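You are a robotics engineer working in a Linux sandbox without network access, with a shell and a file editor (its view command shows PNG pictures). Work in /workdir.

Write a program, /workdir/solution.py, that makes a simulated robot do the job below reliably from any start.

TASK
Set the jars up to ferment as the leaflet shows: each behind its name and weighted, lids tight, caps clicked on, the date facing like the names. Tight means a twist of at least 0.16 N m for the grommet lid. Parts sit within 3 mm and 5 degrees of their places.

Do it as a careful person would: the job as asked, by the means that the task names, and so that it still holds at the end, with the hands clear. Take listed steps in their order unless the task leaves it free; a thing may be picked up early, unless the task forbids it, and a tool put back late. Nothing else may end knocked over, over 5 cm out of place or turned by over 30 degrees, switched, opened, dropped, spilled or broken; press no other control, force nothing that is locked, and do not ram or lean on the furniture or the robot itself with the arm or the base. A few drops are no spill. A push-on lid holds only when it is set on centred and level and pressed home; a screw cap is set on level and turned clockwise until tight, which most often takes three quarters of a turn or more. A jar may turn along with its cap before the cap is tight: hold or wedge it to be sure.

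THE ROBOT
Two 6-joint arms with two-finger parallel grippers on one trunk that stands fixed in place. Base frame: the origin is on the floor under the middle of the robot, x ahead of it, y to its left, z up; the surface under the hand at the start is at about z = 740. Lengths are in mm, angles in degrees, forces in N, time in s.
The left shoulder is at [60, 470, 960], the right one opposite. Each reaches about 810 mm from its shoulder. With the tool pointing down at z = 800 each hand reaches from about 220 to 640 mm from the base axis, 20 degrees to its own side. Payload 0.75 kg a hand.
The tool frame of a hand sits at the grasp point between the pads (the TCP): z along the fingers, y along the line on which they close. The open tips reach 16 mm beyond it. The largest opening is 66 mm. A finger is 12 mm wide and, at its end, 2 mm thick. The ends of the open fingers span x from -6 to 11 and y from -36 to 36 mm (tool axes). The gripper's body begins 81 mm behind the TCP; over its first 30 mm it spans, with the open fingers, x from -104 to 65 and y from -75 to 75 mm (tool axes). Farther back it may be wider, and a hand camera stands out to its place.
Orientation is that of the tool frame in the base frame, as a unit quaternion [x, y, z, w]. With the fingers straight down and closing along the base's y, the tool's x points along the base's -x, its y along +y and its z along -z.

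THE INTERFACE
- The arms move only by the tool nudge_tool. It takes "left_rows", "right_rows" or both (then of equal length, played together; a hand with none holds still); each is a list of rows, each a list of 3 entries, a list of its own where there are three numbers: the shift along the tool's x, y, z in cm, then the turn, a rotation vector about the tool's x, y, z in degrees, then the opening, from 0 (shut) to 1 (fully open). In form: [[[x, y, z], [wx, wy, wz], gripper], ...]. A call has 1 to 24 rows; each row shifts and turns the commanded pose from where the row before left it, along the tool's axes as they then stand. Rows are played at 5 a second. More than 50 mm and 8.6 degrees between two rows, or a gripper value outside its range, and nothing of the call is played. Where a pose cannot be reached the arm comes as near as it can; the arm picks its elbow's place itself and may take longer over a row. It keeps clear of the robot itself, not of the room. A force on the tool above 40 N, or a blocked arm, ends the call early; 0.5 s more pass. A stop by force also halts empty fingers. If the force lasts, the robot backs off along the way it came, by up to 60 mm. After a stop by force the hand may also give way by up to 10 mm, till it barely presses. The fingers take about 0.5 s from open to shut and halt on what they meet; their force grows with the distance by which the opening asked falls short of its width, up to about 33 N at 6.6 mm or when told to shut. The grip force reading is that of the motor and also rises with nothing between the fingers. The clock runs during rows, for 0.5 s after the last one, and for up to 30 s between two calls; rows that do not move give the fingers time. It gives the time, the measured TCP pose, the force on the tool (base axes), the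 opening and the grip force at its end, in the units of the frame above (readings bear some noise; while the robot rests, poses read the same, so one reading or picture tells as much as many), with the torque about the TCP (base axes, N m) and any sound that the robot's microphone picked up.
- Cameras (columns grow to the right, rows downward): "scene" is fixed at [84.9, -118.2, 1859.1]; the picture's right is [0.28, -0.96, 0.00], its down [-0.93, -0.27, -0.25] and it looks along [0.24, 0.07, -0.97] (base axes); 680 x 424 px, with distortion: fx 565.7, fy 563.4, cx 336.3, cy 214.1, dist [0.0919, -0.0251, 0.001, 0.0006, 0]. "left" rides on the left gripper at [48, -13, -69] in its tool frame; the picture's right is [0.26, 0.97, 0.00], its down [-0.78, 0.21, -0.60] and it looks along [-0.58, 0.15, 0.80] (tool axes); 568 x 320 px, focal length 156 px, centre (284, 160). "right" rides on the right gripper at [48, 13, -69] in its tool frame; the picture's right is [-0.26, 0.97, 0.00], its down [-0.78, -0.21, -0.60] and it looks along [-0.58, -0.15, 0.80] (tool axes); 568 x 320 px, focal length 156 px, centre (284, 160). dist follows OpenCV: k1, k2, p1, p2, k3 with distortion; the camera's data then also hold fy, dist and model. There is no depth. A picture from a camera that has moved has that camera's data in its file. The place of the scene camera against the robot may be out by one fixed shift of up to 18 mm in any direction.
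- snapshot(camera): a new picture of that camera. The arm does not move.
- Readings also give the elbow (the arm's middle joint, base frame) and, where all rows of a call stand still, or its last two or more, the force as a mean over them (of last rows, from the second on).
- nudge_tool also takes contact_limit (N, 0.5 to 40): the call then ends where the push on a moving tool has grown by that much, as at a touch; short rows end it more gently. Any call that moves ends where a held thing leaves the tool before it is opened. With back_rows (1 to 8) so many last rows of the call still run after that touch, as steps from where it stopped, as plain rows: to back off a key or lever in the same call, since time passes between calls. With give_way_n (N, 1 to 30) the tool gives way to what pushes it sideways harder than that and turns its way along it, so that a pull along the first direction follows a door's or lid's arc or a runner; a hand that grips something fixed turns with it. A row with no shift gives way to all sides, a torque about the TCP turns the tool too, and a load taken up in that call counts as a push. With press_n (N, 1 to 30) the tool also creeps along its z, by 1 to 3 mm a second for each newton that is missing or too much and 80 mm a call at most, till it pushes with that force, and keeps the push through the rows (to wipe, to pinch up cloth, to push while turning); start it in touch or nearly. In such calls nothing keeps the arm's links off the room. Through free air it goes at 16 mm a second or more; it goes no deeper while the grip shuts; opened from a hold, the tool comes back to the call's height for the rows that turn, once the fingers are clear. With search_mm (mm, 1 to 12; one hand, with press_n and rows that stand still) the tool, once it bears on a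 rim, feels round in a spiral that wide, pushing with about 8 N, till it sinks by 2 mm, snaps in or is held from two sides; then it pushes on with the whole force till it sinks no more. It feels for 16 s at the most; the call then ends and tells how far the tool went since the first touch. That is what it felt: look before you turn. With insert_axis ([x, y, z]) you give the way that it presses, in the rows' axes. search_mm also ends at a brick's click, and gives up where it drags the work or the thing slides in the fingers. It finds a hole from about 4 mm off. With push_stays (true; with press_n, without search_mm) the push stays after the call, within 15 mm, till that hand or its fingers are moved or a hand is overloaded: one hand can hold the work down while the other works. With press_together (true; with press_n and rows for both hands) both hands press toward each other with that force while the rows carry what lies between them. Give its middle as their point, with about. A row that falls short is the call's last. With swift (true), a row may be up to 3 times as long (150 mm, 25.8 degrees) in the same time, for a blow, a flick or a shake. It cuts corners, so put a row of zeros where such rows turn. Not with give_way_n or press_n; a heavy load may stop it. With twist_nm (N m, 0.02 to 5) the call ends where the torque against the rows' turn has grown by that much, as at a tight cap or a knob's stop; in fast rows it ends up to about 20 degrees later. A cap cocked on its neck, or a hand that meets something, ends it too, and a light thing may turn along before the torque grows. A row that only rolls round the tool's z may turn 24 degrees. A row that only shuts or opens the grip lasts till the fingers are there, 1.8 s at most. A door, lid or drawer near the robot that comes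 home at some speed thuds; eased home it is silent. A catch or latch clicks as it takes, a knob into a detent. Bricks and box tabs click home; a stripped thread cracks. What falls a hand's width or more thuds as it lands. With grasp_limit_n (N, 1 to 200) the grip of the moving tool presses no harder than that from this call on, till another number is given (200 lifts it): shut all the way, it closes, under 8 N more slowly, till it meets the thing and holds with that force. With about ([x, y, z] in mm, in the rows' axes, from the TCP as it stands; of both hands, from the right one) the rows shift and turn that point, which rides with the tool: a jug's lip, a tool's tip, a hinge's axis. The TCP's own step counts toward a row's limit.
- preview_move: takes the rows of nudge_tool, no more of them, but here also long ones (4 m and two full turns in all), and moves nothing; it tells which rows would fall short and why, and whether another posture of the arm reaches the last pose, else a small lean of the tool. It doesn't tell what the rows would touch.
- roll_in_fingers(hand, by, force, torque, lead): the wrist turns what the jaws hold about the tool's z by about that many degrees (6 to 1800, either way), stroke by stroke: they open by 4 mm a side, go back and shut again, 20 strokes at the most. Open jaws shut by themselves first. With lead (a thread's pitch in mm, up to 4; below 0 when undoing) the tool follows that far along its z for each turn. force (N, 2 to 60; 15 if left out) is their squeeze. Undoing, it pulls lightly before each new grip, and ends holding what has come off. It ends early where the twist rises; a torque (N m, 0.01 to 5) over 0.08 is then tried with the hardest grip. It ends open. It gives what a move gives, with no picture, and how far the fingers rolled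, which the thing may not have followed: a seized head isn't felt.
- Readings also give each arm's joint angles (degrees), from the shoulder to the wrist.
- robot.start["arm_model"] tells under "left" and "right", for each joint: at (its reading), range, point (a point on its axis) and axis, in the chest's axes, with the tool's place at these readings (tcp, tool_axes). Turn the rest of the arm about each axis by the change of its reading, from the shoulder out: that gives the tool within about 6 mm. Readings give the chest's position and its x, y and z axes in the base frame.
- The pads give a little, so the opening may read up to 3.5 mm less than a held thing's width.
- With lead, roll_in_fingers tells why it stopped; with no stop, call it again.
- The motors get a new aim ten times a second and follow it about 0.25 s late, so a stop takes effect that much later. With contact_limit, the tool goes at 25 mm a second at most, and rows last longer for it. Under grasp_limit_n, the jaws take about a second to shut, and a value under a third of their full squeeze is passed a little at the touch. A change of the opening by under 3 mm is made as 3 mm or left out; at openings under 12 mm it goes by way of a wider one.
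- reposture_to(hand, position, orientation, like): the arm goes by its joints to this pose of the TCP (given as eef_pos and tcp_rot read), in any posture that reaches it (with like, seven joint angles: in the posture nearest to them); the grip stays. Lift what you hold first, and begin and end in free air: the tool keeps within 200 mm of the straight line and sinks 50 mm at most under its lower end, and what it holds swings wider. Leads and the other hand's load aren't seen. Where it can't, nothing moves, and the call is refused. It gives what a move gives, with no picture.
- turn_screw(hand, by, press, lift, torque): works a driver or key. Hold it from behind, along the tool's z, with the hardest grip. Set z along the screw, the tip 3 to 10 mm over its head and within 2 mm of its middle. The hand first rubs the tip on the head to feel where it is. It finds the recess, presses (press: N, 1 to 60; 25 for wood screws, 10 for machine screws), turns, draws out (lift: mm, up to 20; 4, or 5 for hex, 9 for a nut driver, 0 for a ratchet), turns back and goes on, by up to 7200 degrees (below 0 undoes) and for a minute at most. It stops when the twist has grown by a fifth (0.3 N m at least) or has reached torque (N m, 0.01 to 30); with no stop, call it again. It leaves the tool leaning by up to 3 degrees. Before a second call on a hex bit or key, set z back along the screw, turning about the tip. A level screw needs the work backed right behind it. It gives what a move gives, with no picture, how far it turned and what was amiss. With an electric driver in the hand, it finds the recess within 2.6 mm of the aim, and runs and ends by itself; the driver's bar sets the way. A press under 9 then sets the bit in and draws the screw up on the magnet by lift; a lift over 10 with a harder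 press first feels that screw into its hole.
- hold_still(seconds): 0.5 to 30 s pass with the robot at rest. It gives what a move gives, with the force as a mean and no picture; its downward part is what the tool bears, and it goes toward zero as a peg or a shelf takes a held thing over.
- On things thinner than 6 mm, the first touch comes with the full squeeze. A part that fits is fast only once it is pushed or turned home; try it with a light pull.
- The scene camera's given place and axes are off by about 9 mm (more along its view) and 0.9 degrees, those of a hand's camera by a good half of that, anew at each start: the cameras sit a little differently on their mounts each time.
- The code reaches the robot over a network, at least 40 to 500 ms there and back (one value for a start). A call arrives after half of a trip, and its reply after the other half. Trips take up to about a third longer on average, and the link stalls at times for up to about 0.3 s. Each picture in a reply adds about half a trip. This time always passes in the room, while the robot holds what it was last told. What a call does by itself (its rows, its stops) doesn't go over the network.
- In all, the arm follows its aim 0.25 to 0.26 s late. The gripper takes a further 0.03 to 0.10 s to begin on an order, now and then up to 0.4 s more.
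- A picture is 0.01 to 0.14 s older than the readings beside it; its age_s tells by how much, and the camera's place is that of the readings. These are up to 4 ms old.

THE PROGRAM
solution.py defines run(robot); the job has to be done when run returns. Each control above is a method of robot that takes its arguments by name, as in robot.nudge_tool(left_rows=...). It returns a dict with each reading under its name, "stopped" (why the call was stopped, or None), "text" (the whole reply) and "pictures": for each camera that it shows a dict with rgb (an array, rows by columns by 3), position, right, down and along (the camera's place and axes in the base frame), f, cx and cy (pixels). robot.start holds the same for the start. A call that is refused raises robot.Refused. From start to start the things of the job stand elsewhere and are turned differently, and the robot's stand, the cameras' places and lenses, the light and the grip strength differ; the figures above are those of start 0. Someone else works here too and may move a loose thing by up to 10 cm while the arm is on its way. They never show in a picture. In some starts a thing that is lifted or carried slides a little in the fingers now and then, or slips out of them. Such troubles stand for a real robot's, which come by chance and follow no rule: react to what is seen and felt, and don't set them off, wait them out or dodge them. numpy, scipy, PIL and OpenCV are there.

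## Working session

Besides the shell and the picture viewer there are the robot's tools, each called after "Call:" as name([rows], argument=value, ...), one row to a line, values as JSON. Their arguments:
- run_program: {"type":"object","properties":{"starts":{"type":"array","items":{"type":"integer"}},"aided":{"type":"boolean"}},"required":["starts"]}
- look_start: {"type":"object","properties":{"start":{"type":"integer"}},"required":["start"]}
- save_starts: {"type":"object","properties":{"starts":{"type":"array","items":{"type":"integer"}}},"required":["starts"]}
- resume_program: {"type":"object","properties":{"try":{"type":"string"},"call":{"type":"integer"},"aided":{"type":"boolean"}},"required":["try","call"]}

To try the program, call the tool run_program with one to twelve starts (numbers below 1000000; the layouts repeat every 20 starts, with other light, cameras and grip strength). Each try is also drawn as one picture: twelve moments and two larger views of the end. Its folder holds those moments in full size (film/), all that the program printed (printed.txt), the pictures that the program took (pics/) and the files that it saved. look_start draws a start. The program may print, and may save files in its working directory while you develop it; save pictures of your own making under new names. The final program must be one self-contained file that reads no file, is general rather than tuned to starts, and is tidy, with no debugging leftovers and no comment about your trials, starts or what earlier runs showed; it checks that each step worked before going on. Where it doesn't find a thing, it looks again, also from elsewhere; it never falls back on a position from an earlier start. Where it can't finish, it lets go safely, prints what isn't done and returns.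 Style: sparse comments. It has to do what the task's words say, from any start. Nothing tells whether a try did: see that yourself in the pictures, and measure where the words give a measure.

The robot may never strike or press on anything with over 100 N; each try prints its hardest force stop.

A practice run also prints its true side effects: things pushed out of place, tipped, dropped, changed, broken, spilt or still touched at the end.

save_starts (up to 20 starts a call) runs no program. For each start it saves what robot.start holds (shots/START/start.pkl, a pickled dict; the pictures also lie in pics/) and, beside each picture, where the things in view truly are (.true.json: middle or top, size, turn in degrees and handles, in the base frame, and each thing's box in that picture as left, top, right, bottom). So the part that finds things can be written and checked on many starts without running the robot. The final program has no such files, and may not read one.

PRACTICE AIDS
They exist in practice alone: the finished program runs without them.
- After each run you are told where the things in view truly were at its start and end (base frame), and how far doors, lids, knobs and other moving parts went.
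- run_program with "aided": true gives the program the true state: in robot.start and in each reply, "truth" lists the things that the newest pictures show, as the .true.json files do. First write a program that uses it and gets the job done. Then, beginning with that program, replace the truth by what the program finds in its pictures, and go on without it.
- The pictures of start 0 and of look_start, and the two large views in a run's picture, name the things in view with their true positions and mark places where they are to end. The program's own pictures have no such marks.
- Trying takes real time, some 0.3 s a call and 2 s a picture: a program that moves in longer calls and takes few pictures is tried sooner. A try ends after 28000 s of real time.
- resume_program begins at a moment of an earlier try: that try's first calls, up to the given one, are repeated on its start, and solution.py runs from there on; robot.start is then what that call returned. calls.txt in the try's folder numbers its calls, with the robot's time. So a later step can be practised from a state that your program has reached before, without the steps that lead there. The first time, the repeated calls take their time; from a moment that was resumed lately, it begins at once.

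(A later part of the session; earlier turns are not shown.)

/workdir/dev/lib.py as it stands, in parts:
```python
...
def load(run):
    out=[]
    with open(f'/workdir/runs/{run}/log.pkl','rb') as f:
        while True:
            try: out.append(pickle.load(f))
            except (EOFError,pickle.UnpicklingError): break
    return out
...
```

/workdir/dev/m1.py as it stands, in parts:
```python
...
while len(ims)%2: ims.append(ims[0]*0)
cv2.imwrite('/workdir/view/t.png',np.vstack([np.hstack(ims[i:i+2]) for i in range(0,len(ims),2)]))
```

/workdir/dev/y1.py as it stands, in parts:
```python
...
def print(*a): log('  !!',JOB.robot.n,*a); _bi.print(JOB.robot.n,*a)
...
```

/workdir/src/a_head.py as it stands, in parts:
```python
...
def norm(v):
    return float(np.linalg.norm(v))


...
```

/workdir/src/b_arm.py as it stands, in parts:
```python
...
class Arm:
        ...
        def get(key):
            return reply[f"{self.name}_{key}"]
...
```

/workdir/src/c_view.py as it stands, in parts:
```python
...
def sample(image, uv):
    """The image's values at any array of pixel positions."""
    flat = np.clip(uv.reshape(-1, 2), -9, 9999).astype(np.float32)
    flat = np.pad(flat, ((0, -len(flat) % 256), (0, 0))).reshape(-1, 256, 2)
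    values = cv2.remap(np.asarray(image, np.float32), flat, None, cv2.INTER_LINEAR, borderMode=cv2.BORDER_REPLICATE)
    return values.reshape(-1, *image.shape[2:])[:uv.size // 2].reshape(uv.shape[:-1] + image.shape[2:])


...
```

Call:
run_program(starts=[1000,1001,1002,1003,1004,1005,1006,1007,1008,1009,1013,1015])

```text
start 1000: the program ran to its end; ended at 1149 s after 766 calls; force stops 0; side effects: none; picture: runs/033_start1000/film.png
truly, at the start (base frame, mm): chili jar middle [435.0, 335.0, 804.0], turned -90.0 degrees; glass weight middle [290.0, 420.0, 765.0], turned -90.0 degrees; airlock middle [455.0, -170.0, 791.0], turned -90.0 degrees; mustard green jar middle [435.0, 245.0, 804.0], turned -90.0 degrees; glass weight middle [290.0, 340.0, 765.0], turned -90.0 degrees; airlock middle [455.0, -240.0, 791.0], turned -90.0 degrees; carrot jar middle [435.0, 425.0, 804.0], turned -90.0 degrees; glass weight middle [290.0, 260.0, 765.0], turned -90.0 degrees; airlock middle [455.0, -310.0, 791.0], turned -90.0 degrees; date slate middle [350.0, -205.0, 789.0], turned -90.0 degrees; grommet lid middle [432.0, 149.0, 767.0], turned -7.0 degrees; dust cap middle [255.0, -170.0, 760.0], turned -90.0 degrees; grommet lid middle [431.0, 39.0, 767.0], turned 125.0 degrees; dust cap middle [255.0, -245.0, 760.0], turned -90.0 degrees; grommet lid middle [454.0, -97.0, 767.0], turned -113.0 degrees; dust cap middle [252.0, -350.0, 760.0], turned 67.0 degrees
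truly, at the end (base frame, mm): chili jar middle [299.0, 151.0, 814.0], turned -140.0 degrees; airlock middle [299.0, 150.0, 898.0], turned -29.0 degrees; mustard green jar middle [299.0, 50.0, 814.0], turned -117.0 degrees; airlock middle [299.0, 50.0, 898.0], turned -70.0 degrees; carrot jar middle [299.0, -49.0, 814.0], turned -167.0 degrees; airlock middle [299.0, -49.0, 898.0], turned -78.0 degrees; date slate middle [344.0, 1.0, 799.0], turned -90.0 degrees; grommet lid middle [299.0, 50.0, 866.0], turned -58.0 degrees; dust cap middle [299.0, 150.0, 930.0], turned -174.0 degrees; grommet lid middle [299.0, -49.0, 866.0], turned 61.0 degrees; dust cap middle [299.0, 50.0, 930.0], turned -150.0 degrees; grommet lid middle [299.0, 151.0, 866.0], turned -50.0 degrees; dust cap middle [299.0, -49.0, 930.0], turned 108.0 degrees; fermenting set leaflet middle [652.0, -288.0, 873.0], turned -90.0 degrees
The jars are set up.

start 1001: the program ran to its end; ended at 1420 s after 819 calls; force stops 0; side effects: none; picture: runs/033_start1001/film.png
truly, at the start (base frame, mm): chili jar middle [485.0, 185.0, 804.0], turned -90.0 degrees; glass weight middle [340.0, 270.0, 765.0], turned -90.0 degrees; airlock middle [505.0, -320.0, 791.0], turned -90.0 degrees; mustard green jar middle [485.0, 95.0, 804.0], turned -90.0 degrees; glass weight middle [340.0, 190.0, 765.0], turned -90.0 degrees; airlock middle [505.0, -390.0, 791.0], turned -90.0 degrees; carrot jar middle [485.0, 275.0, 804.0], turned -90.0 degrees; glass weight middle [340.0, 110.0, 765.0], turned -90.0 degrees; airlock middle [505.0, -460.0, 791.0], turned -90.0 degrees; date slate middle [400.0, -355.0, 789.0], turned -90.0 degrees; grommet lid middle [495.0, 0.0, 767.0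], turned -90.0 degrees; dust cap middle [305.0, -320.0, 760.0], turned -90.0 degrees; grommet lid middle [514.0, -83.0, 767.0], turned -2.0 degrees; dust cap middle [305.0, -395.0, 760.0], turned -90.0 degrees; grommet lid middle [497.0, -223.0, 767.0], turned -27.0 degrees; dust cap middle [305.0, -470.0, 760.0], turned -90.0 degrees
truly, at the end (base frame, mm): chili jar middle [351.0, 0.0, 814.0], turned -162.0 degrees; glass weight middle [351.0, 1.0, 851.0], turned -161.0 degrees; airlock middle [350.0, -1.0, 898.0], turned -36.0 degrees; mustard green jar middle [351.0, -100.0, 814.0], turned -101.0 degrees; glass weight middle [352.0, -100.0, 851.0], turned -158.0 degrees; airlock middle [351.0, -99.0, 898.0], turned -92.0 degrees; carrot jar middle [350.0, -199.0, 814.0], turned -164.0 degrees; glass weight middle [350.0, -199.0, 851.0], turned -137.0 degrees; airlock middle [350.0, -199.0, 898.0], turned -49.0 degrees; date slate middle [394.0, -150.0, 799.0], turned -90.0 degrees; grommet lid middle [351.0, 0.0, 866.0], turned -169.0 degrees; dust cap middle [350.0, -1.0, 930.0], turned -65.0 degrees; grommet lid middle [351.0, -100.0, 866.0], turned -28.0 degrees; dust cap middle [351.0, -99.0, 930.0], turned -55.0 degrees; grommet lid middle [350.0, -199.0, 866.0], turned -68.0 degrees; dust cap middle [350.0, -199.0, 930.0], turned -48.0 degrees
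The jars are set up.

start 1002: the program ran to its end; ended at 1268 s after 775 calls; force stops 0; side effects: none; picture: runs/033_start1002/film.png
truly, at the start (base frame, mm): chili jar middle [499.0, 194.0, 804.0], turned -155.0 degrees; glass weight middle [340.0, 270.0, 765.0], turned -90.0 degrees; airlock middle [505.0, -320.0, 791.0], turned -90.0 degrees; mustard green jar middle [485.0, 95.0, 804.0], turned -90.0 degrees; glass weight middle [340.0, 190.0, 765.0], turned -90.0 degrees; airlock middle [505.0, -390.0, 791.0], turned -90.0 degrees; carrot jar middle [485.0, 275.0, 804.0], turned -90.0 degrees; glass weight middle [340.0, 110.0, 765.0], turned -90.0 degrees; airlock middle [505.0, -460.0, 791.0], turned -90.0 degrees; date slate middle [400.0, -355.0, 789.0], turned -90.0 degrees; grommet lid middle [495.0, 0.0, 767.0], turned -90.0 degrees; dust cap middle [310.0, -309.0, 760.0], turned 31.0 degrees; grommet lid middle [508.0, -98.0, 767.0], turned -15.0 degrees; dust cap middle [305.0, -395.0, 760.0], turned -90.0 degrees; grommet lid middle [480.0, -214.0, 767.0], turned -41.0 degrees; dust cap middle [305.0, -470.0, 760.0], turned -90.0 degrees
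truly, at the end (base frame, mm): chili jar middle [350.0, -1.0, 814.0], turned 126.0 degrees; glass weight middle [349.0, -1.0, 851.0], turned -166.0 degrees; airlock middle [350.0, -1.0, 898.0], turned -37.0 degrees; mustard green jar middle [348.0, -100.0, 814.0], turned -128.0 degrees; airlock middle [348.0, -101.0, 898.0], turned -92.0 degrees; carrot jar middle [349.0, -201.0, 814.0], turned -154.0 degrees; glass weight middle [351.0, -202.0, 851.0], turned -123.0 degrees; airlock middle [349.0, -201.0, 898.0], turned -49.0 degrees; date slate middle [394.0, -150.0, 799.0], turned -90.0 degrees; grommet lid middle [350.0, -1.0, 866.0], turned -173.0 degrees; grommet lid middle [348.0, -100.0, 866.0], turned -67.0 degrees; dust cap middle [348.0, -101.0, 930.0], turned -55.0 degrees; grommet lid middle [349.0, -201.0, 866.0], turned -41.0 degrees; dust cap middle [349.0, -201.0, 930.0], turned -49.0 degrees
the lid is not where it was.
The jars are set up.

start 1003: the program ran to its end; ended at 1302 s after 758 calls; force stops 0; side effects: none; picture: runs/033_start1003/film.png
truly, at the start (base frame, mm): chili jar middle [435.0, 335.0, 804.0], turned -90.0 degrees; glass weight middle [290.0, 420.0, 765.0], turned -90.0 degrees; airlock middle [455.0, -170.0, 791.0], turned -90.0 degrees; mustard green jar middle [435.0, 245.0, 804.0], turned -90.0 degrees; glass weight middle [290.0, 340.0, 765.0], turned -90.0 degrees; airlock middle [455.0, -240.0, 791.0], turned -90.0 degrees; carrot jar middle [423.0, 416.0, 804.0], turned 148.0 degrees; glass weight middle [290.0, 260.0, 765.0], turned -90.0 degrees; date slate middle [350.0, -205.0, 789.0], turned -90.0 degrees; grommet lid middle [445.0, 150.0, 767.0], turned -90.0 degrees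; dust cap middle [255.0, -170.0, 760.0], turned -90.0 degrees; grommet lid middle [427.0, 62.0, 767.0], turned -137.0 degrees; dust cap middle [255.0, -245.0, 760.0], turned -90.0 degrees; grommet lid middle [431.0, -107.0, 767.0], turned -96.0 degrees; dust cap middle [255.0, -320.0, 760.0], turned -90.0 degrees; jar caddy middle [308.0, 50.0, 772.0], turned -90.0 degrees
truly, at the end (base frame, mm): chili jar middle [299.0, 150.0, 814.0], turned -148.0 degrees; airlock middle [299.0, 150.0, 898.0], turned -28.0 degrees; mustard green jar middle [299.0, 50.0, 814.0], turned -123.0 degrees; airlock middle [299.0, 50.0, 898.0], turned -70.0 degrees; carrot jar middle [300.0, -49.0, 814.0], turned 49.0 degrees; glass weight middle [298.0, -49.0, 851.0], turned -125.0 degrees; airlock middle [300.0, -48.0, 898.0], turned -80.0 degrees; date slate middle [344.0, 0.0, 799.0], turned -90.0 degrees; grommet lid middle [299.0, 150.0, 866.0], turned -138.0 degrees; dust cap middle [299.0, 150.0, 930.0], turned -139.0 degrees; grommet lid middle [299.0, 50.0, 866.0], turned 179.0 degrees; dust cap middle [299.0, 50.0, 930.0], turned -162.0 degrees; grommet lid middle [300.0, -49.0, 866.0], turned -160.0 degrees; dust cap middle [300.0, -48.0, 930.0], turned -53.0 degrees; fermenting set leaflet middle [669.0, -271.0, 873.0], turned -86.0 degrees
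the jar is not where it was.
stopped in row 3 (right hand): the held thing left the tool; the commanded pose is now the measured one.
The jars are set up.

start 1004: the program ran to its end; ended at 1295 s after 950 calls; force stops 0; side effects: none; picture: runs/033_start1004/film.png
truly, at the start (base frame, mm): chili jar middle [535.0, 235.0, 804.0], turned -90.0 degrees; glass weight middle [390.0, 320.0, 765.0], turned -90.0 degrees; airlock middle [555.0, -270.0, 791.0], turned -90.0 degrees; mustard green jar middle [532.0, 128.0, 804.0], turned 71.0 degrees; glass weight middle [390.0, 240.0, 765.0], turned -90.0 degrees; airlock middle [555.0, -340.0, 791.0], turned -90.0 degrees; carrot jar middle [535.0, 325.0, 804.0], turned -90.0 degrees; glass weight middle [390.0, 160.0, 765.0], turned -90.0 degrees; airlock middle [555.0, -410.0, 791.0], turned -90.0 degrees; date slate middle [450.0, -305.0, 789.0], turned -90.0 degrees; grommet lid middle [545.0, 50.0, 767.0], turned -90.0 degrees; dust cap middle [364.0, -282.0, 760.0], turned -18.0 degrees; grommet lid middle [545.0, -50.0, 767.0], turned -90.0 degrees; dust cap middle [355.0, -345.0, 760.0], turned -90.0 degrees; grommet lid middle [545.0, -150.0, 767.0], turned -90.0 degrees; dust cap middle [355.0, -420.0, 760.0], turned -90.0 degrees
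truly, at the end (base frame, mm): chili jar middle [400.0, 50.0, 814.0], turned -131.0 degrees; glass weight middle [400.0, 50.0, 851.0], turned -133.0 degrees; airlock middle [400.0, 50.0, 898.0], turned -39.0 degrees; mustard green jar middle [400.0, -49.0, 814.0], turned 35.0 degrees; glass weight middle [400.0, -47.0, 851.0], turned -129.0 degrees; airlock middle [400.0, -49.0, 898.0], turned -82.0 degrees; carrot jar middle [400.0, -149.0, 814.0], turned -162.0 degrees; glass weight middle [401.0, -147.0, 851.0], turned -48.0 degrees; airlock middle [401.0, -149.0, 898.0], turned -54.0 degrees; date slate middle [444.0, -99.0, 799.0], turned -90.0 degrees; grommet lid middle [400.0, 50.0, 866.0], turned -136.0 degrees; dust cap middle [400.0, 50.0, 930.0], turned -22.0 degrees; grommet lid middle [400.0, -49.0, 866.0], turned -84.0 degrees; dust cap middle [400.0, -49.0, 930.0], turned -62.0 degrees; grommet lid middle [400.0, -149.0, 866.0], turned -138.0 degrees; dust cap middle [401.0, -149.0, 930.0], turned -57.0 degrees
The jars are set up.

start 1005: the program ran to its end; ended at 1343 s after 786 calls; force stops 0; side effects: none; picture: runs/033_start1005/film.png
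truly, at the start (base frame, mm): chili jar middle [453.0, 297.0, 804.0], turned 73.0 degrees; glass weight middle [283.0, 386.0, 765.0], turned 152.0 degrees; airlock middle [455.0, -220.0, 791.0], turned -90.0 degrees; mustard green jar middle [435.0, 195.0, 804.0], turned -90.0 degrees; glass weight middle [287.0, 276.0, 765.0], turned 8.0 degrees; airlock middle [455.0, -290.0, 791.0], turned -90.0 degrees; carrot jar middle [435.0, 375.0, 804.0], turned -90.0 degrees; glass weight middle [290.0, 210.0, 765.0], turned -90.0 degrees; airlock middle [455.0, -360.0, 791.0], turned -90.0 degrees; date slate middle [350.0, -255.0, 789.0], turned -90.0 degrees; grommet lid middle [445.0, 100.0, 767.0], turned -90.0 degrees; dust cap middle [255.0, -220.0, 760.0], turned -90.0 degrees; grommet lid middle [426.0, 17.0, 767.0], turned 10.0 degrees; dust cap middle [255.0, -295.0, 760.0], turned -90.0 degrees; grommet lid middle [445.0, -100.0, 767.0], turned -90.0 degrees; dust cap middle [265.0, -401.0, 760.0], turned -78.0 degrees
truly, at the end (base frame, mm): chili jar middle [300.0, 100.0, 814.0], turned 21.0 degrees; airlock middle [300.0, 100.0, 898.0], turned -27.0 degrees; mustard green jar middle [299.0, 1.0, 814.0], turned -129.0 degrees; glass weight middle [298.0, 2.0, 851.0], turned -26.0 degrees; airlock middle [299.0, 1.0, 898.0], turned -81.0 degrees; carrot jar middle [300.0, -98.0, 814.0], turned 172.0 degrees; glass weight middle [298.0, -97.0, 851.0], turned -137.0 degrees; airlock middle [300.0, -98.0, 898.0], turned -79.0 degrees; date slate middle [344.0, -49.0, 799.0], turned -90.0 degrees; grommet lid middle [300.0, 100.0, 866.0], turned -141.0 degrees; dust cap middle [300.0, 100.0, 930.0], turned -121.0 degrees; grommet lid middle [299.0,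 1.0, 866.0], turned -31.0 degrees; dust cap middle [299.0, 1.0, 930.0], turned -111.0 degrees; grommet lid middle [300.0, -98.0, 866.0], turned -117.0 degrees; dust cap middle [300.0, -98.0, 930.0], turned -42.0 degrees
The jars are set up.

start 1006: the program ran to its end; ended at 1254 s after 881 calls; force stops 0; side effects: none; picture: runs/033_start1006/film.png
truly, at the start (base frame, mm): chili jar middle [475.0, 197.0, 804.0], turned 70.0 degrees; glass weight middle [340.0, 270.0, 765.0], turned -90.0 degrees; airlock middle [505.0, -320.0, 791.0], turned -90.0 degrees; mustard green jar middle [485.0, 95.0, 804.0], turned -90.0 degrees; glass weight middle [340.0, 190.0, 765.0], turned -90.0 degrees; airlock middle [505.0, -390.0, 791.0], turned -90.0 degrees; glass weight middle [340.0, 110.0, 765.0], turned -90.0 degrees; airlock middle [505.0, -460.0, 791.0], turned -90.0 degrees; date slate middle [400.0, -355.0, 789.0], turned -90.0 degrees; grommet lid middle [495.0, 0.0, 767.0], turned -90.0 degrees; dust cap middle [305.0, -320.0, 760.0], turned -90.0 degrees; grommet lid middle [495.0, -100.0, 767.0], turned -90.0 degrees; dust cap middle [305.0, -395.0, 760.0], turned -90.0 degrees; grommet lid middle [479.0, -185.0, 767.0], turned 25.0 degrees; dust cap middle [305.0, -470.0, 760.0], turned -90.0 degrees; jar caddy middle [358.0, -100.0, 772.0], turned -90.0 degrees
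truly, at the end (base frame, mm): chili jar middle [351.0, 0.0, 814.0], turned 4.0 degrees; glass weight middle [349.0, -2.0, 851.0], turned -153.0 degrees; airlock middle [351.0, 0.0, 898.0], turned -78.0 degrees; mustard green jar middle [350.0, -100.0, 814.0], turned -120.0 degrees; glass weight middle [350.0, -102.0, 851.0], turned -126.0 degrees; airlock middle [350.0, -101.0, 898.0], turned -92.0 degrees; carrot jar middle [351.0, -201.0, 814.0], turned -165.0 degrees; glass weight middle [351.0, -202.0, 851.0], turned -105.0 degrees; airlock middle [351.0, -201.0, 898.0], turned -47.0 degrees; date slate middle [395.0, -151.0, 799.0], turned -90.0 degrees; grommet lid middle [351.0, 0.0, 866.0], turned -154.0 degrees; dust cap middle [351.0, 0.0, 930.0], turned -64.0 degrees; grommet lid middle [350.0, -100.0, 866.0], turned -116.0 degrees; dust cap middle [350.0, -101.0, 930.0], turned -55.0 degrees; grommet lid middle [351.0, -201.0, 866.0], turned 40.0 degrees; dust cap middle [351.0, -201.0, 930.0], turned -47.0 degrees
the lid is not where it was.
The jars are set up.

start 1007: the program ran to its end; ended at 1421 s after 844 calls; force stops 0; side effects: none; picture: runs/033_start1007/film.png
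truly, at the start (base frame, mm): chili jar middle [435.0, 235.0, 804.0], turned -90.0 degrees; glass weight middle [290.0, 320.0, 765.0], turned -90.0 degrees; airlock middle [455.0, -270.0, 791.0], turned -90.0 degrees; mustard green jar middle [425.0, 126.0, 804.0], turned 99.0 degrees; glass weight middle [290.0, 240.0, 765.0], turned -90.0 degrees; airlock middle [455.0, -340.0, 791.0], turned -90.0 degrees; carrot jar middle [435.0, 325.0, 804.0], turned -90.0 degrees; glass weight middle [290.0, 160.0, 765.0], turned -90.0 degrees; airlock middle [455.0, -410.0, 791.0], turned -90.0 degrees; date slate middle [350.0, -305.0, 789.0], turned -90.0 degrees; grommet lid middle [445.0, 33.0, 767.0], turned -44.0 degrees; dust cap middle [255.0, -270.0, 760.0], turned -90.0 degrees; grommet lid middle [453.0, -98.0, 767.0], turned 157.0 degrees; dust cap middle [255.0, -345.0, 760.0], turned -90.0 degrees; grommet lid middle [433.0, -197.0, 767.0], turned 140.0 degrees; dust cap middle [255.0, -420.0, 760.0], turned -90.0 degrees
truly, at the end (base frame, mm): chili jar middle [299.0, 50.0, 814.0], turned -131.0 degrees; glass weight middle [297.0, 50.0, 851.0], turned -130.0 degrees; airlock middle [299.0, 50.0, 898.0], turned -68.0 degrees; mustard green jar middle [300.0, -50.0, 814.0], turned -61.0 degrees; glass weight middle [300.0, -50.0, 851.0], turned 111.0 degrees; airlock middle [300.0, -50.0, 898.0], turned -77.0 degrees; carrot jar middle [301.0, -150.0, 814.0], turned -138.0 degrees; glass weight middle [302.0, -150.0, 851.0], turned -137.0 degrees; airlock middle [301.0, -150.0, 898.0], turned -47.0 degrees; date slate middle [344.0, -101.0, 799.0], turned -90.0 degrees; grommet lid middle [299.0, 50.0, 866.0], turned -87.0 degrees; dust cap middle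 [299.0, 50.0, 930.0], turned -131.0 degrees; grommet lid middle [300.0, -50.0, 866.0], turned 14.0 degrees; dust cap middle [300.0, -50.0, 930.0], turned -63.0 degrees; grommet lid middle [301.0, -150.0, 866.0], turned 83.0 degrees; dust cap middle [301.0, -150.0, 930.0], turned -38.0 degrees
The jars are set up.

start 1008: the program ran to its end; ended at 1264 s after 877 calls; force stops 0; side effects: none; picture: runs/033_start1008/film.png
truly, at the start (base frame, mm): chili jar middle [435.0, 235.0, 804.0], turned -90.0 degrees; glass weight middle [290.0, 320.0, 765.0], turned -90.0 degrees; airlock middle [455.0, -270.0, 791.0], turned -90.0 degrees; mustard green jar middle [435.0, 145.0, 804.0], turned -90.0 degrees; glass weight middle [290.0, 240.0, 765.0], turned -90.0 degrees; airlock middle [455.0, -340.0, 791.0], turned -90.0 degrees; carrot jar middle [448.0, 333.0, 804.0], turned -40.0 degrees; glass weight middle [290.0, 160.0, 765.0], turned -90.0 degrees; airlock middle [455.0, -410.0, 791.0], turned -90.0 degrees; date slate middle [350.0, -305.0, 789.0], turned -90.0 degrees; grommet lid middle [454.0, 33.0, 767.0], turned 30.0 degrees; dust cap middle [256.0, -280.0, 760.0], turned 98.0 degrees; grommet lid middle [445.0, -50.0, 767.0], turned -90.0 degrees; dust cap middle [255.0, -345.0, 760.0], turned -90.0 degrees; grommet lid middle [433.0, -178.0, 767.0], turned 128.0 degrees; dust cap middle [255.0, -420.0, 760.0], turned -90.0 degrees
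truly, at the end (base frame, mm): chili jar middle [300.0, 49.0, 814.0], turned -137.0 degrees; glass weight middle [302.0, 50.0, 851.0], turned -135.0 degrees; airlock middle [300.0, 49.0, 898.0], turned -67.0 degrees; mustard green jar middle [300.0, -49.0, 814.0], turned -131.0 degrees; glass weight middle [299.0, -50.0, 851.0], turned -127.0 degrees; airlock middle [300.0, -50.0, 898.0], turned -77.0 degrees; carrot jar middle [300.0, -149.0, 814.0], turned -92.0 degrees; glass weight middle [299.0, -147.0, 851.0], turned 177.0 degrees; airlock middle [299.0, -149.0, 898.0], turned -46.0 degrees; date slate middle [344.0, -100.0, 799.0], turned -90.0 degrees; grommet lid middle [300.0, 49.0, 866.0], turned -18.0 degrees; dust cap middle [300.0, 49.0, 930.0], turned 74.0 degrees; grommet lid middle [300.0, -49.0, 866.0], turned -115.0 degrees; dust cap middle [300.0, -50.0, 930.0], turned -77.0 degrees; grommet lid middle [300.0, -149.0, 866.0], turned 52.0 degrees; dust cap middle [299.0, -149.0, 930.0], turned -37.0 degrees
the jar is not where it was.
The jars are set up.

start 1009: the program ran to its end; ended at 1638 s after 923 calls; force stops 0; side effects: none; picture: runs/033_start1009/film.png
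truly, at the start (base frame, mm): chili jar middle [535.0, 135.0, 804.0], turned -90.0 degrees; glass weight middle [390.0, 220.0, 765.0], turned -90.0 degrees; airlock middle [555.0, -370.0, 791.0], turned -90.0 degrees; mustard green jar middle [535.0, 45.0, 804.0], turned -90.0 degrees; glass weight middle [390.0, 140.0, 765.0], turned -90.0 degrees; airlock middle [555.0, -440.0, 791.0], turned -90.0 degrees; carrot jar middle [530.0, 245.0, 804.0], turned -97.0 degrees; glass weight middle [390.0, 60.0, 765.0], turned -90.0 degrees; airlock middle [555.0, -510.0, 791.0], turned -90.0 degrees; date slate middle [450.0, -405.0, 789.0], turned -90.0 degrees; grommet lid middle [538.0, -61.0, 767.0], turned -121.0 degrees; dust cap middle [355.0, -370.0, 760.0], turned -90.0 degrees; grommet lid middle [545.0, -150.0, 767.0], turned -90.0 degrees; dust cap middle [355.0, -445.0, 760.0], turned -90.0 degrees; grommet lid middle [545.0, -250.0, 767.0], turned -90.0 degrees; dust cap middle [355.0, -551.0, 760.0], turned -13.0 degrees
truly, at the end (base frame, mm): chili jar middle [400.0, -52.0, 814.0], turned -133.0 degrees; glass weight middle [399.0, -51.0, 851.0], turned -129.0 degrees; airlock middle [400.0, -52.0, 898.0], turned -93.0 degrees; mustard green jar middle [399.0, -152.0, 814.0], turned -133.0 degrees; glass weight middle [397.0, -152.0, 851.0], turned -159.0 degrees; airlock middle [400.0, -152.0, 898.0], turned -61.0 degrees; carrot jar middle [397.0, -251.0, 814.0], turned 74.0 degrees; glass weight middle [395.0, -251.0, 851.0], turned 111.0 degrees; airlock middle [397.0, -251.0, 898.0], turned -49.0 degrees; grommet lid middle [400.0, -52.0, 866.0], turned -149.0 degrees; dust cap middle [400.0, -52.0, 930.0], turned -57.0 degrees; grommet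 lid middle [399.0, -152.0, 866.0], turned -162.0 degrees; dust cap middle [400.0, -152.0, 930.0], turned -52.0 degrees; grommet lid middle [397.0, -251.0, 866.0], turned 109.0 degrees; dust cap middle [397.0, -251.0, 930.0], turned 38.0 degrees; jar caddy middle [406.0, -152.0, 772.0], turned -91.0 degrees
the jar is not where it was.
stopped in row 4 (right hand): the held thing left the tool; the commanded pose is now the measured one.
stopped in row 4 (right hand): the held thing left the tool; the commanded pose is now the measured one.
The jars are set up.

start 1013: the program ran to its end; ended at 1482 s after 856 calls; force stops 0; side effects: none; picture: runs/033_start1013/film.png
truly, at the start (base frame, mm): chili jar middle [535.0, 335.0, 804.0], turned -90.0 degrees; glass weight middle [390.0, 406.0, 765.0], turned 55.0 degrees; airlock middle [555.0, -170.0, 791.0], turned -90.0 degrees; mustard green jar middle [535.0, 245.0, 804.0], turned -90.0 degrees; glass weight middle [390.0, 340.0, 765.0], turned -90.0 degrees; airlock middle [555.0, -240.0, 791.0], turned -90.0 degrees; carrot jar middle [535.0, 425.0, 804.0], turned -90.0 degrees; glass weight middle [405.0, 241.0, 765.0], turned 20.0 degrees; airlock middle [555.0, -310.0, 791.0], turned -90.0 degrees; date slate middle [450.0, -205.0, 789.0], turned -90.0 degrees; grommet lid middle [525.0, 131.0, 767.0], turned 32.0 degrees; dust cap middle [355.0, -170.0, 760.0], turned -90.0 degrees; dust cap middle [355.0, -245.0, 760.0], turned -90.0 degrees; grommet lid middle [545.0, -50.0, 767.0], turned -90.0 degrees; dust cap middle [355.0, -320.0, 760.0], turned -90.0 degrees; jar caddy middle [408.0, 50.0, 772.0], turned -90.0 degrees
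truly, at the end (base frame, mm): chili jar middle [400.0, 151.0, 814.0], turned 110.0 degrees; airlock middle [400.0, 151.0, 898.0], turned -44.0 degrees; mustard green jar middle [400.0, 49.0, 814.0], turned -133.0 degrees; airlock middle [400.0, 49.0, 898.0], turned -44.0 degrees; carrot jar middle [400.0, -50.0, 814.0], turned -156.0 degrees; glass weight middle [403.0, -49.0, 851.0], turned -35.0 degrees; airlock middle [401.0, -49.0, 898.0], turned -86.0 degrees; date slate middle [444.0, 1.0, 799.0], turned -90.0 degrees; grommet lid middle [400.0, 151.0, 866.0], turned -120.0 degrees; dust cap middle [400.0, 151.0, 930.0], turned -118.0 degrees; grommet lid middle [400.0, 49.0, 866.0], turned 75.0 degrees; dust cap middle [400.0, 49.0, 930.0], turned -84.0 degrees; grommet lid middle [400.0, -50.0, 866.0], turned -158.0 degrees; dust cap middle [401.0, -49.0, 930.0], turned -66.0 degrees
the jar is not where it was.
The jars are set up.

start 1015: the program ran to its end; ended at 1374 s after 902 calls; force stops 0; side effects: none; picture: runs/033_start1015/film.png
truly, at the start (base frame, mm): chili jar middle [535.0, 185.0, 804.0], turned -90.0 degrees; glass weight middle [407.0, 286.0, 765.0], turned -111.0 degrees; airlock middle [555.0, -320.0, 791.0], turned -90.0 degrees; mustard green jar middle [520.0, 105.0, 804.0], turned 105.0 degrees; glass weight middle [390.0, 190.0, 765.0], turned -90.0 degrees; airlock middle [555.0, -390.0, 791.0], turned -90.0 degrees; carrot jar middle [535.0, 275.0, 804.0], turned -90.0 degrees; glass weight middle [383.0, 91.0, 765.0], turned 147.0 degrees; airlock middle [555.0, -460.0, 791.0], turned -90.0 degrees; date slate middle [450.0, -355.0, 789.0], turned -90.0 degrees; grommet lid middle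 [545.0, 0.0, 767.0], turned -90.0 degrees; dust cap middle [371.0, -307.0, 760.0], turned 146.0 degrees; grommet lid middle [534.0, -79.0, 767.0], turned 8.0 degrees; dust cap middle [355.0, -395.0, 760.0], turned -90.0 degrees; grommet lid middle [550.0, -223.0, 767.0], turned 22.0 degrees; dust cap middle [363.0, -496.0, 760.0], turned -61.0 degrees
truly, at the end (base frame, mm): chili jar middle [399.0, 0.0, 814.0], turned 110.0 degrees; glass weight middle [398.0, 1.0, 851.0], turned 83.0 degrees; airlock middle [399.0, 0.0, 898.0], turned -38.0 degrees; mustard green jar middle [401.0, -100.0, 814.0], turned 68.0 degrees; glass weight middle [401.0, -99.0, 851.0], turned -82.0 degrees; airlock middle [401.0, -100.0, 898.0], turned -96.0 degrees; carrot jar middle [401.0, -200.0, 814.0], turned -151.0 degrees; glass weight middle [402.0, -199.0, 851.0], turned 157.0 degrees; airlock middle [401.0, -200.0, 898.0], turned -53.0 degrees; grommet lid middle [399.0, 0.0, 866.0], turned 117.0 degrees; dust cap middle [399.0, 0.0, 930.0], turned 171.0 degrees; grommet lid middle [401.0, -100.0, 866.0], turned -103.0 degrees; dust cap middle [401.0, -100.0, 930.0], turned -56.0 degrees; grommet lid middle [401.0, -200.0, 866.0], turned -15.0 degrees; dust cap middle [401.0, -200.0, 930.0], turned -18.0 degrees
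the lid is not where it was.
The jars are set up.
```

View /workdir/runs/033_start1009/film.png

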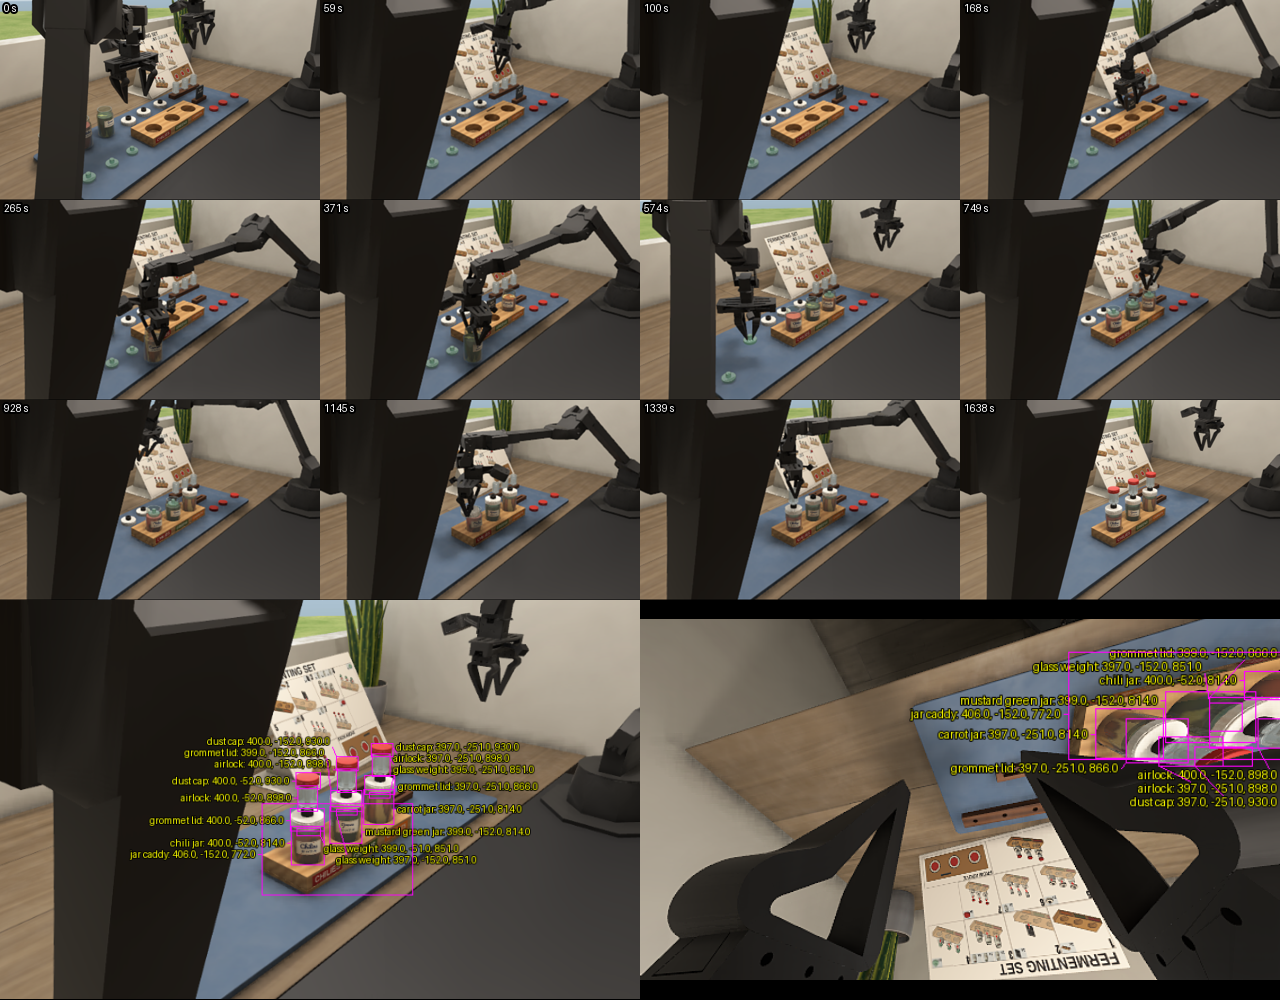

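```bash
cd /workdir; ls runs/033_start1002 runs/033_start1002/film; ls runs/033_start1002/pics | wc -l; ls runs/033_start1002/pics | tail -8; cat runs/033_start1002/printed.txt; tail -3 runs/033_start1002/calls.txt
```

```text
runs/033_start1002:
calls.txt
film
film.png
pics
printed.txt
solution.py

runs/033_start1002/film:
00_0s.png
01_42s.png
02_92s.png
03_134s.png
04_189s.png
05_297s.png
06_418s.png
07_645s.png
08_754s.png
09_886s.png
10_1096s.png
11_1268s.png
250
805_right.json
805_right.png
807_right.json
807_right.png
815_right.json
815_right.png
834_right.json
834_right.png
the lid is not where it was.
The jars are set up.
773 1263.3 s nudge_tool
774 1263.6 s snapshot
775 1267.5 s nudge_tool
```

```bash
cd /workdir && cat > dev/m2.py <<'E'
"""m2.py prefix: for each run, crops of the late hand pictures that show the slate's face, and each cap"""
import sys,glob,json,re,cv2,numpy as np
OFF={0:(0,0),3:(0,0),11:(0,0),1:(50,-150),2:(50,-150),6:(50,-150),12:(50,-150),4:(100,-100),5:(0,-50),9:(100,-200),13:(100,0),15:(100,-150),16:(0,-150),19:(0,-150)}
def best(run,p,normal,late,first=0):
    out=[]
    fs=sorted(glob.glob(run+'/pics/*_[lr]*.json'),key=lambda f:int(f.split('/')[-1].split('_')[0]))
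    fs=[f for f in fs if 'true' not in f]
    for k,f in enumerate(fs):
        if not late[0]<=k/len(fs)<=late[1]: continue
        j=json.load(open(f)); R=np.array([j['right'],j['down'],j['along']]); d=np.array(p)-j['position']; l=R@d
        if l[2]<30: continue
        uv=j['f']*l[:2]/l[2]+[j['cx'],j['cy']]
        c=-d@normal/np.linalg.norm(d)
        if 50<uv[0]<520 and 35<uv[1]<(150 if normal[0] else 280): out.append((c/np.linalg.norm(d),k,f,uv,l[2]))
    return out
def crop(item,mm):
    _,k,f,uv,z=item; im=cv2.imread(f.replace('.json','.png')); s=156*mm/z
    M=np.array([[160/s,0,80-160/s*uv[0]],[0,160/s,80-160/s*uv[1]]]); c=cv2.warpAffine(im,M,(160,160),flags=cv2.INTER_CUBIC)
    return cv2.rotate(c,cv2.ROTATE_180)
rows=[]
for run in sorted(glob.glob(f'/workdir/runs/{sys.argv[1]}_start*')):
    n=int(run.split('start')[1]); dx,dy=OFF.get(n%20,(0,-100))
    a=max(best(run,(342+dx,dy,812),np.array([-1,0,0]),(0.3,0.5)),key=lambda t:t[0])
    fs=sorted(glob.glob(run+'/pics/*.png'),key=lambda f:int(f.split('/')[-1].split('_')[0]))
    last=cv2.resize(cv2.rotate(cv2.imread(fs[-1]),cv2.ROTATE_180),(284,160),interpolation=cv2.INTER_AREA)
    film=cv2.imread(sorted(glob.glob(run+'/film/*'))[-1]); film=cv2.resize(film,(256,160),interpolation=cv2.INTER_AREA)
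    t=np.hstack([crop(a,110),last,film]); cv2.putText(t,str(n),(3,14),0,.5,(0,255,255),2); rows.append(t)
while len(rows)%2: rows.append(rows[0]*0)
cv2.imwrite('/workdir/view/t.png',np.vstack([np.hstack(rows[i:i+2]) for i in range(0,len(rows),2)]))
E
python dev/m2.py 033
```

```text
(no output)
```

View /workdir/view/t.png

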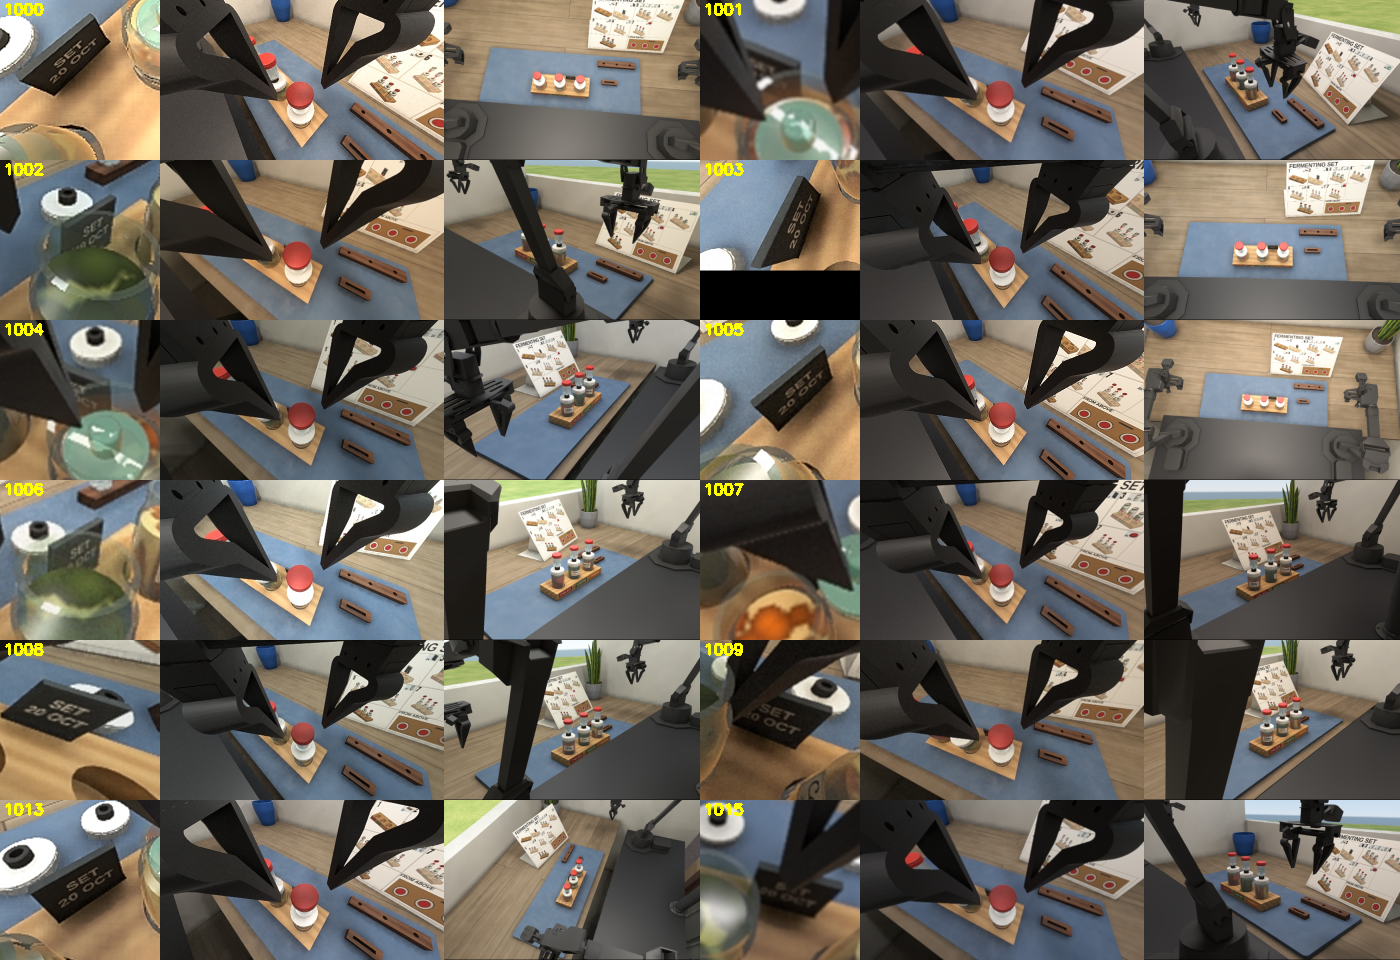

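```bash
cd /workdir && python - <<'E'
import glob,cv2,numpy as np
fs=sorted(glob.glob('runs/033_start1002/pics/*.png'),key=lambda f:int(f.split('/')[-1].split('_')[0]))
ims=[cv2.rotate(cv2.imread(f),cv2.ROTATE_180) for f in fs[-12:]]
for i,f in zip(ims,fs[-12:]): cv2.putText(i,f.split('/')[-1],(3,20),0,.7,(0,255,255),2)
cv2.imwrite('view/t.png',cv2.resize(np.vstack([np.hstack(ims[i:i+3]) for i in range(0,12,3)]),None,fx=.7,fy=.7,interpolation=cv2.INTER_AREA))
E
python - <<'E'
import glob,re,numpy as np
out=[]
for f in sorted(glob.glob('/workdir/runs/02[79]*/log.txt')+glob.glob('/workdir/runs/031*/log.txt')):
    for l in open(f):
        if 'twists' in l:
            T=[tuple(map(float,m)) for m in re.findall(r'(-?\d+)/(-?\d+):(-?[\d.]+)/(-?\d+)',l)]
            if not T: continue
            free=[t[2] for t in T if t[0]==4]
            out.append((np.median(free),T[-2][2],T[-1][2],T[-1][0],T[-1][3]))
o=np.array(out); print(len(o)); 
for name,v in (('free',o[:,0]),('last',o[:,2]),('net last',o[:,2]-o[:,0]),('net prev',o[:,1]-o[:,0])): print(name,np.percentile(v,[0,5,25,50,75,100]).round(2))
print(np.unique(o[:,3],return_counts=True))
E
grep -h twists runs/031_start12*/log.txt | cut -c1-330
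```

```text
70
free [0.04 0.05 0.06 0.07 0.08 0.1 ]
last [0.27 0.27 0.29 0.34 0.39 0.5 ]
net last [0.19 0.2  0.23 0.26 0.32 0.43]
net prev [0.18 0.19 0.22 0.27 0.3  0.5 ]
(array([ 8., 11.]), array([64,  6]))
   twists 4/80:0.08/6 4/160:0.09/5 4/240:0.07/4 4/320:0.07/4 8/32:0.07/2 8/64:0.04/2 8/96:0.06/1 8/128:0.03/-0 8/160:0.10/-1 8/192:0.06/-2 8/224:0.22/-2 8/256:0.23/-3 8/288:0.25/-3 8/320:0.30/-2 11/32:0.42/-2 11/42:0.34/-2
   twists 4/80:0.05/6 4/160:0.07/5 4/240:0.11/4 4/320:0.08/3 8/32:0.05/1 8/64:0.08/0 8/96:0.05/-0 8/128:0.01/-1 8/160:0.05/-1 8/192:0.07/-1 8/224:0.35/-1 8/234:0.34/-1
   twists 4/80:0.04/6 4/160:0.09/6 4/240:0.09/4 4/320:0.05/3 8/32:0.07/2 8/64:0.05/2 8/96:0.01/1 8/128:0.04/0 8/160:0.04/-1 8/192:0.09/-1 8/224:0.23/-1 8/256:0.22/-2 8/288:0.22/-2 8/320:0.33/-1 11/32:0.39/-4 11/42:0.32/-4
   twists 4/80:0.08/6 4/160:0.08/5 4/240:0.10/4 4/320:0.08/3 8/32:0.08/3 8/64:0.11/3 8/96:0.07/2 8/128:0.09/2 8/160:0.08/1 8/192:0.13/0 8/224:0.33/0 8/234:0.25/-0 8/266:0.25/-1 8/298:0.29/-1 8/308:0.31/-1
   twists 4/80:0.05/6 4/160:0.07/5 4/240:0.10/4 4/320:0.08/4 8/32:0.10/1 8/64:0.09/0 8/96:0.08/0 8/128:0.07/-0 8/160:0.12/-1 8/192:0.11/-1 8/224:0.29/-1 8/234:0.27/-1
   twists 4/80:0.05/6 4/160:0.06/5 4/240:0.04/4 4/320:0.08/3 8/32:0.11/1 8/64:0.07/0 8/96:0.07/-1 8/128:0.07/-1 8/160:0.11/-2 8/192:0.11/-2 8/224:0.28/-4 8/234:0.34/-4
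```

View /workdir/view/t.png

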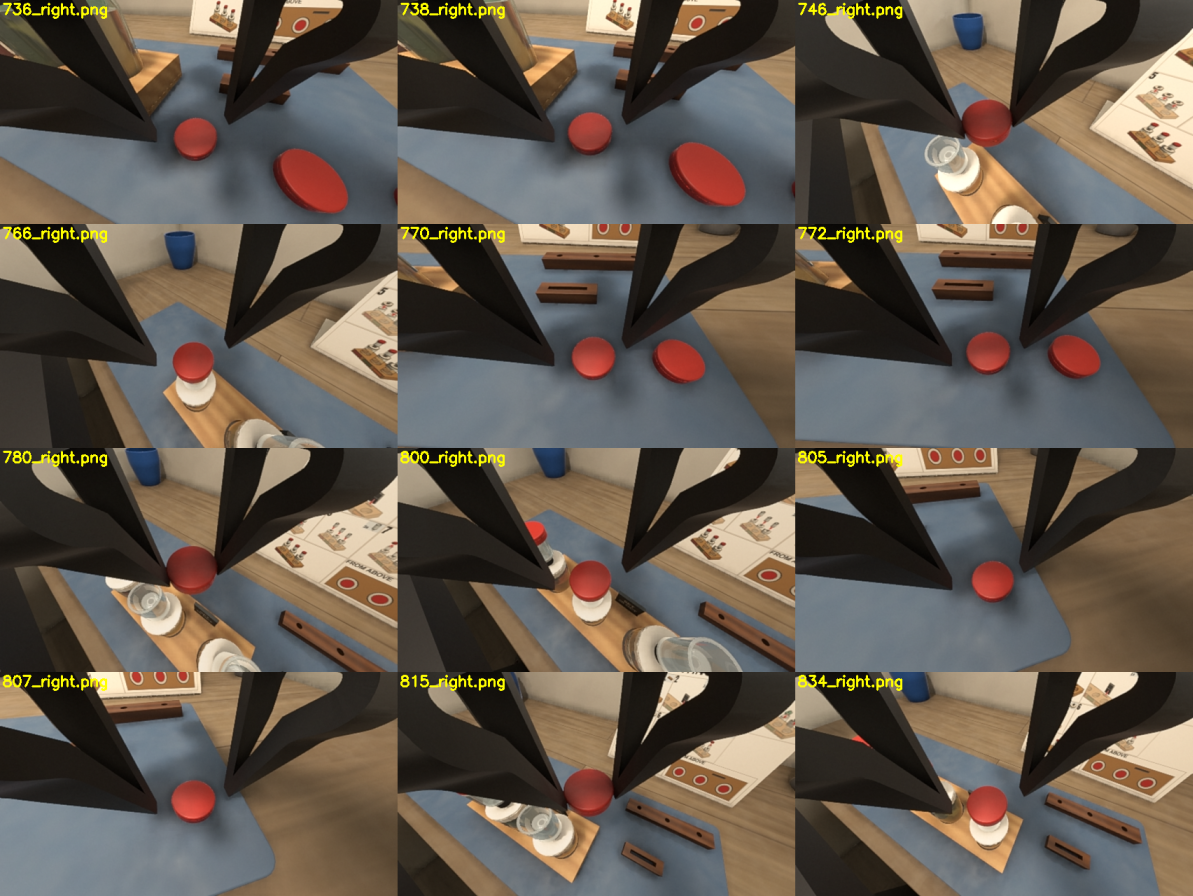

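```bash
cd /workdir; cmp solution.py backup/solution_032.py
```

```text
(no output)
```

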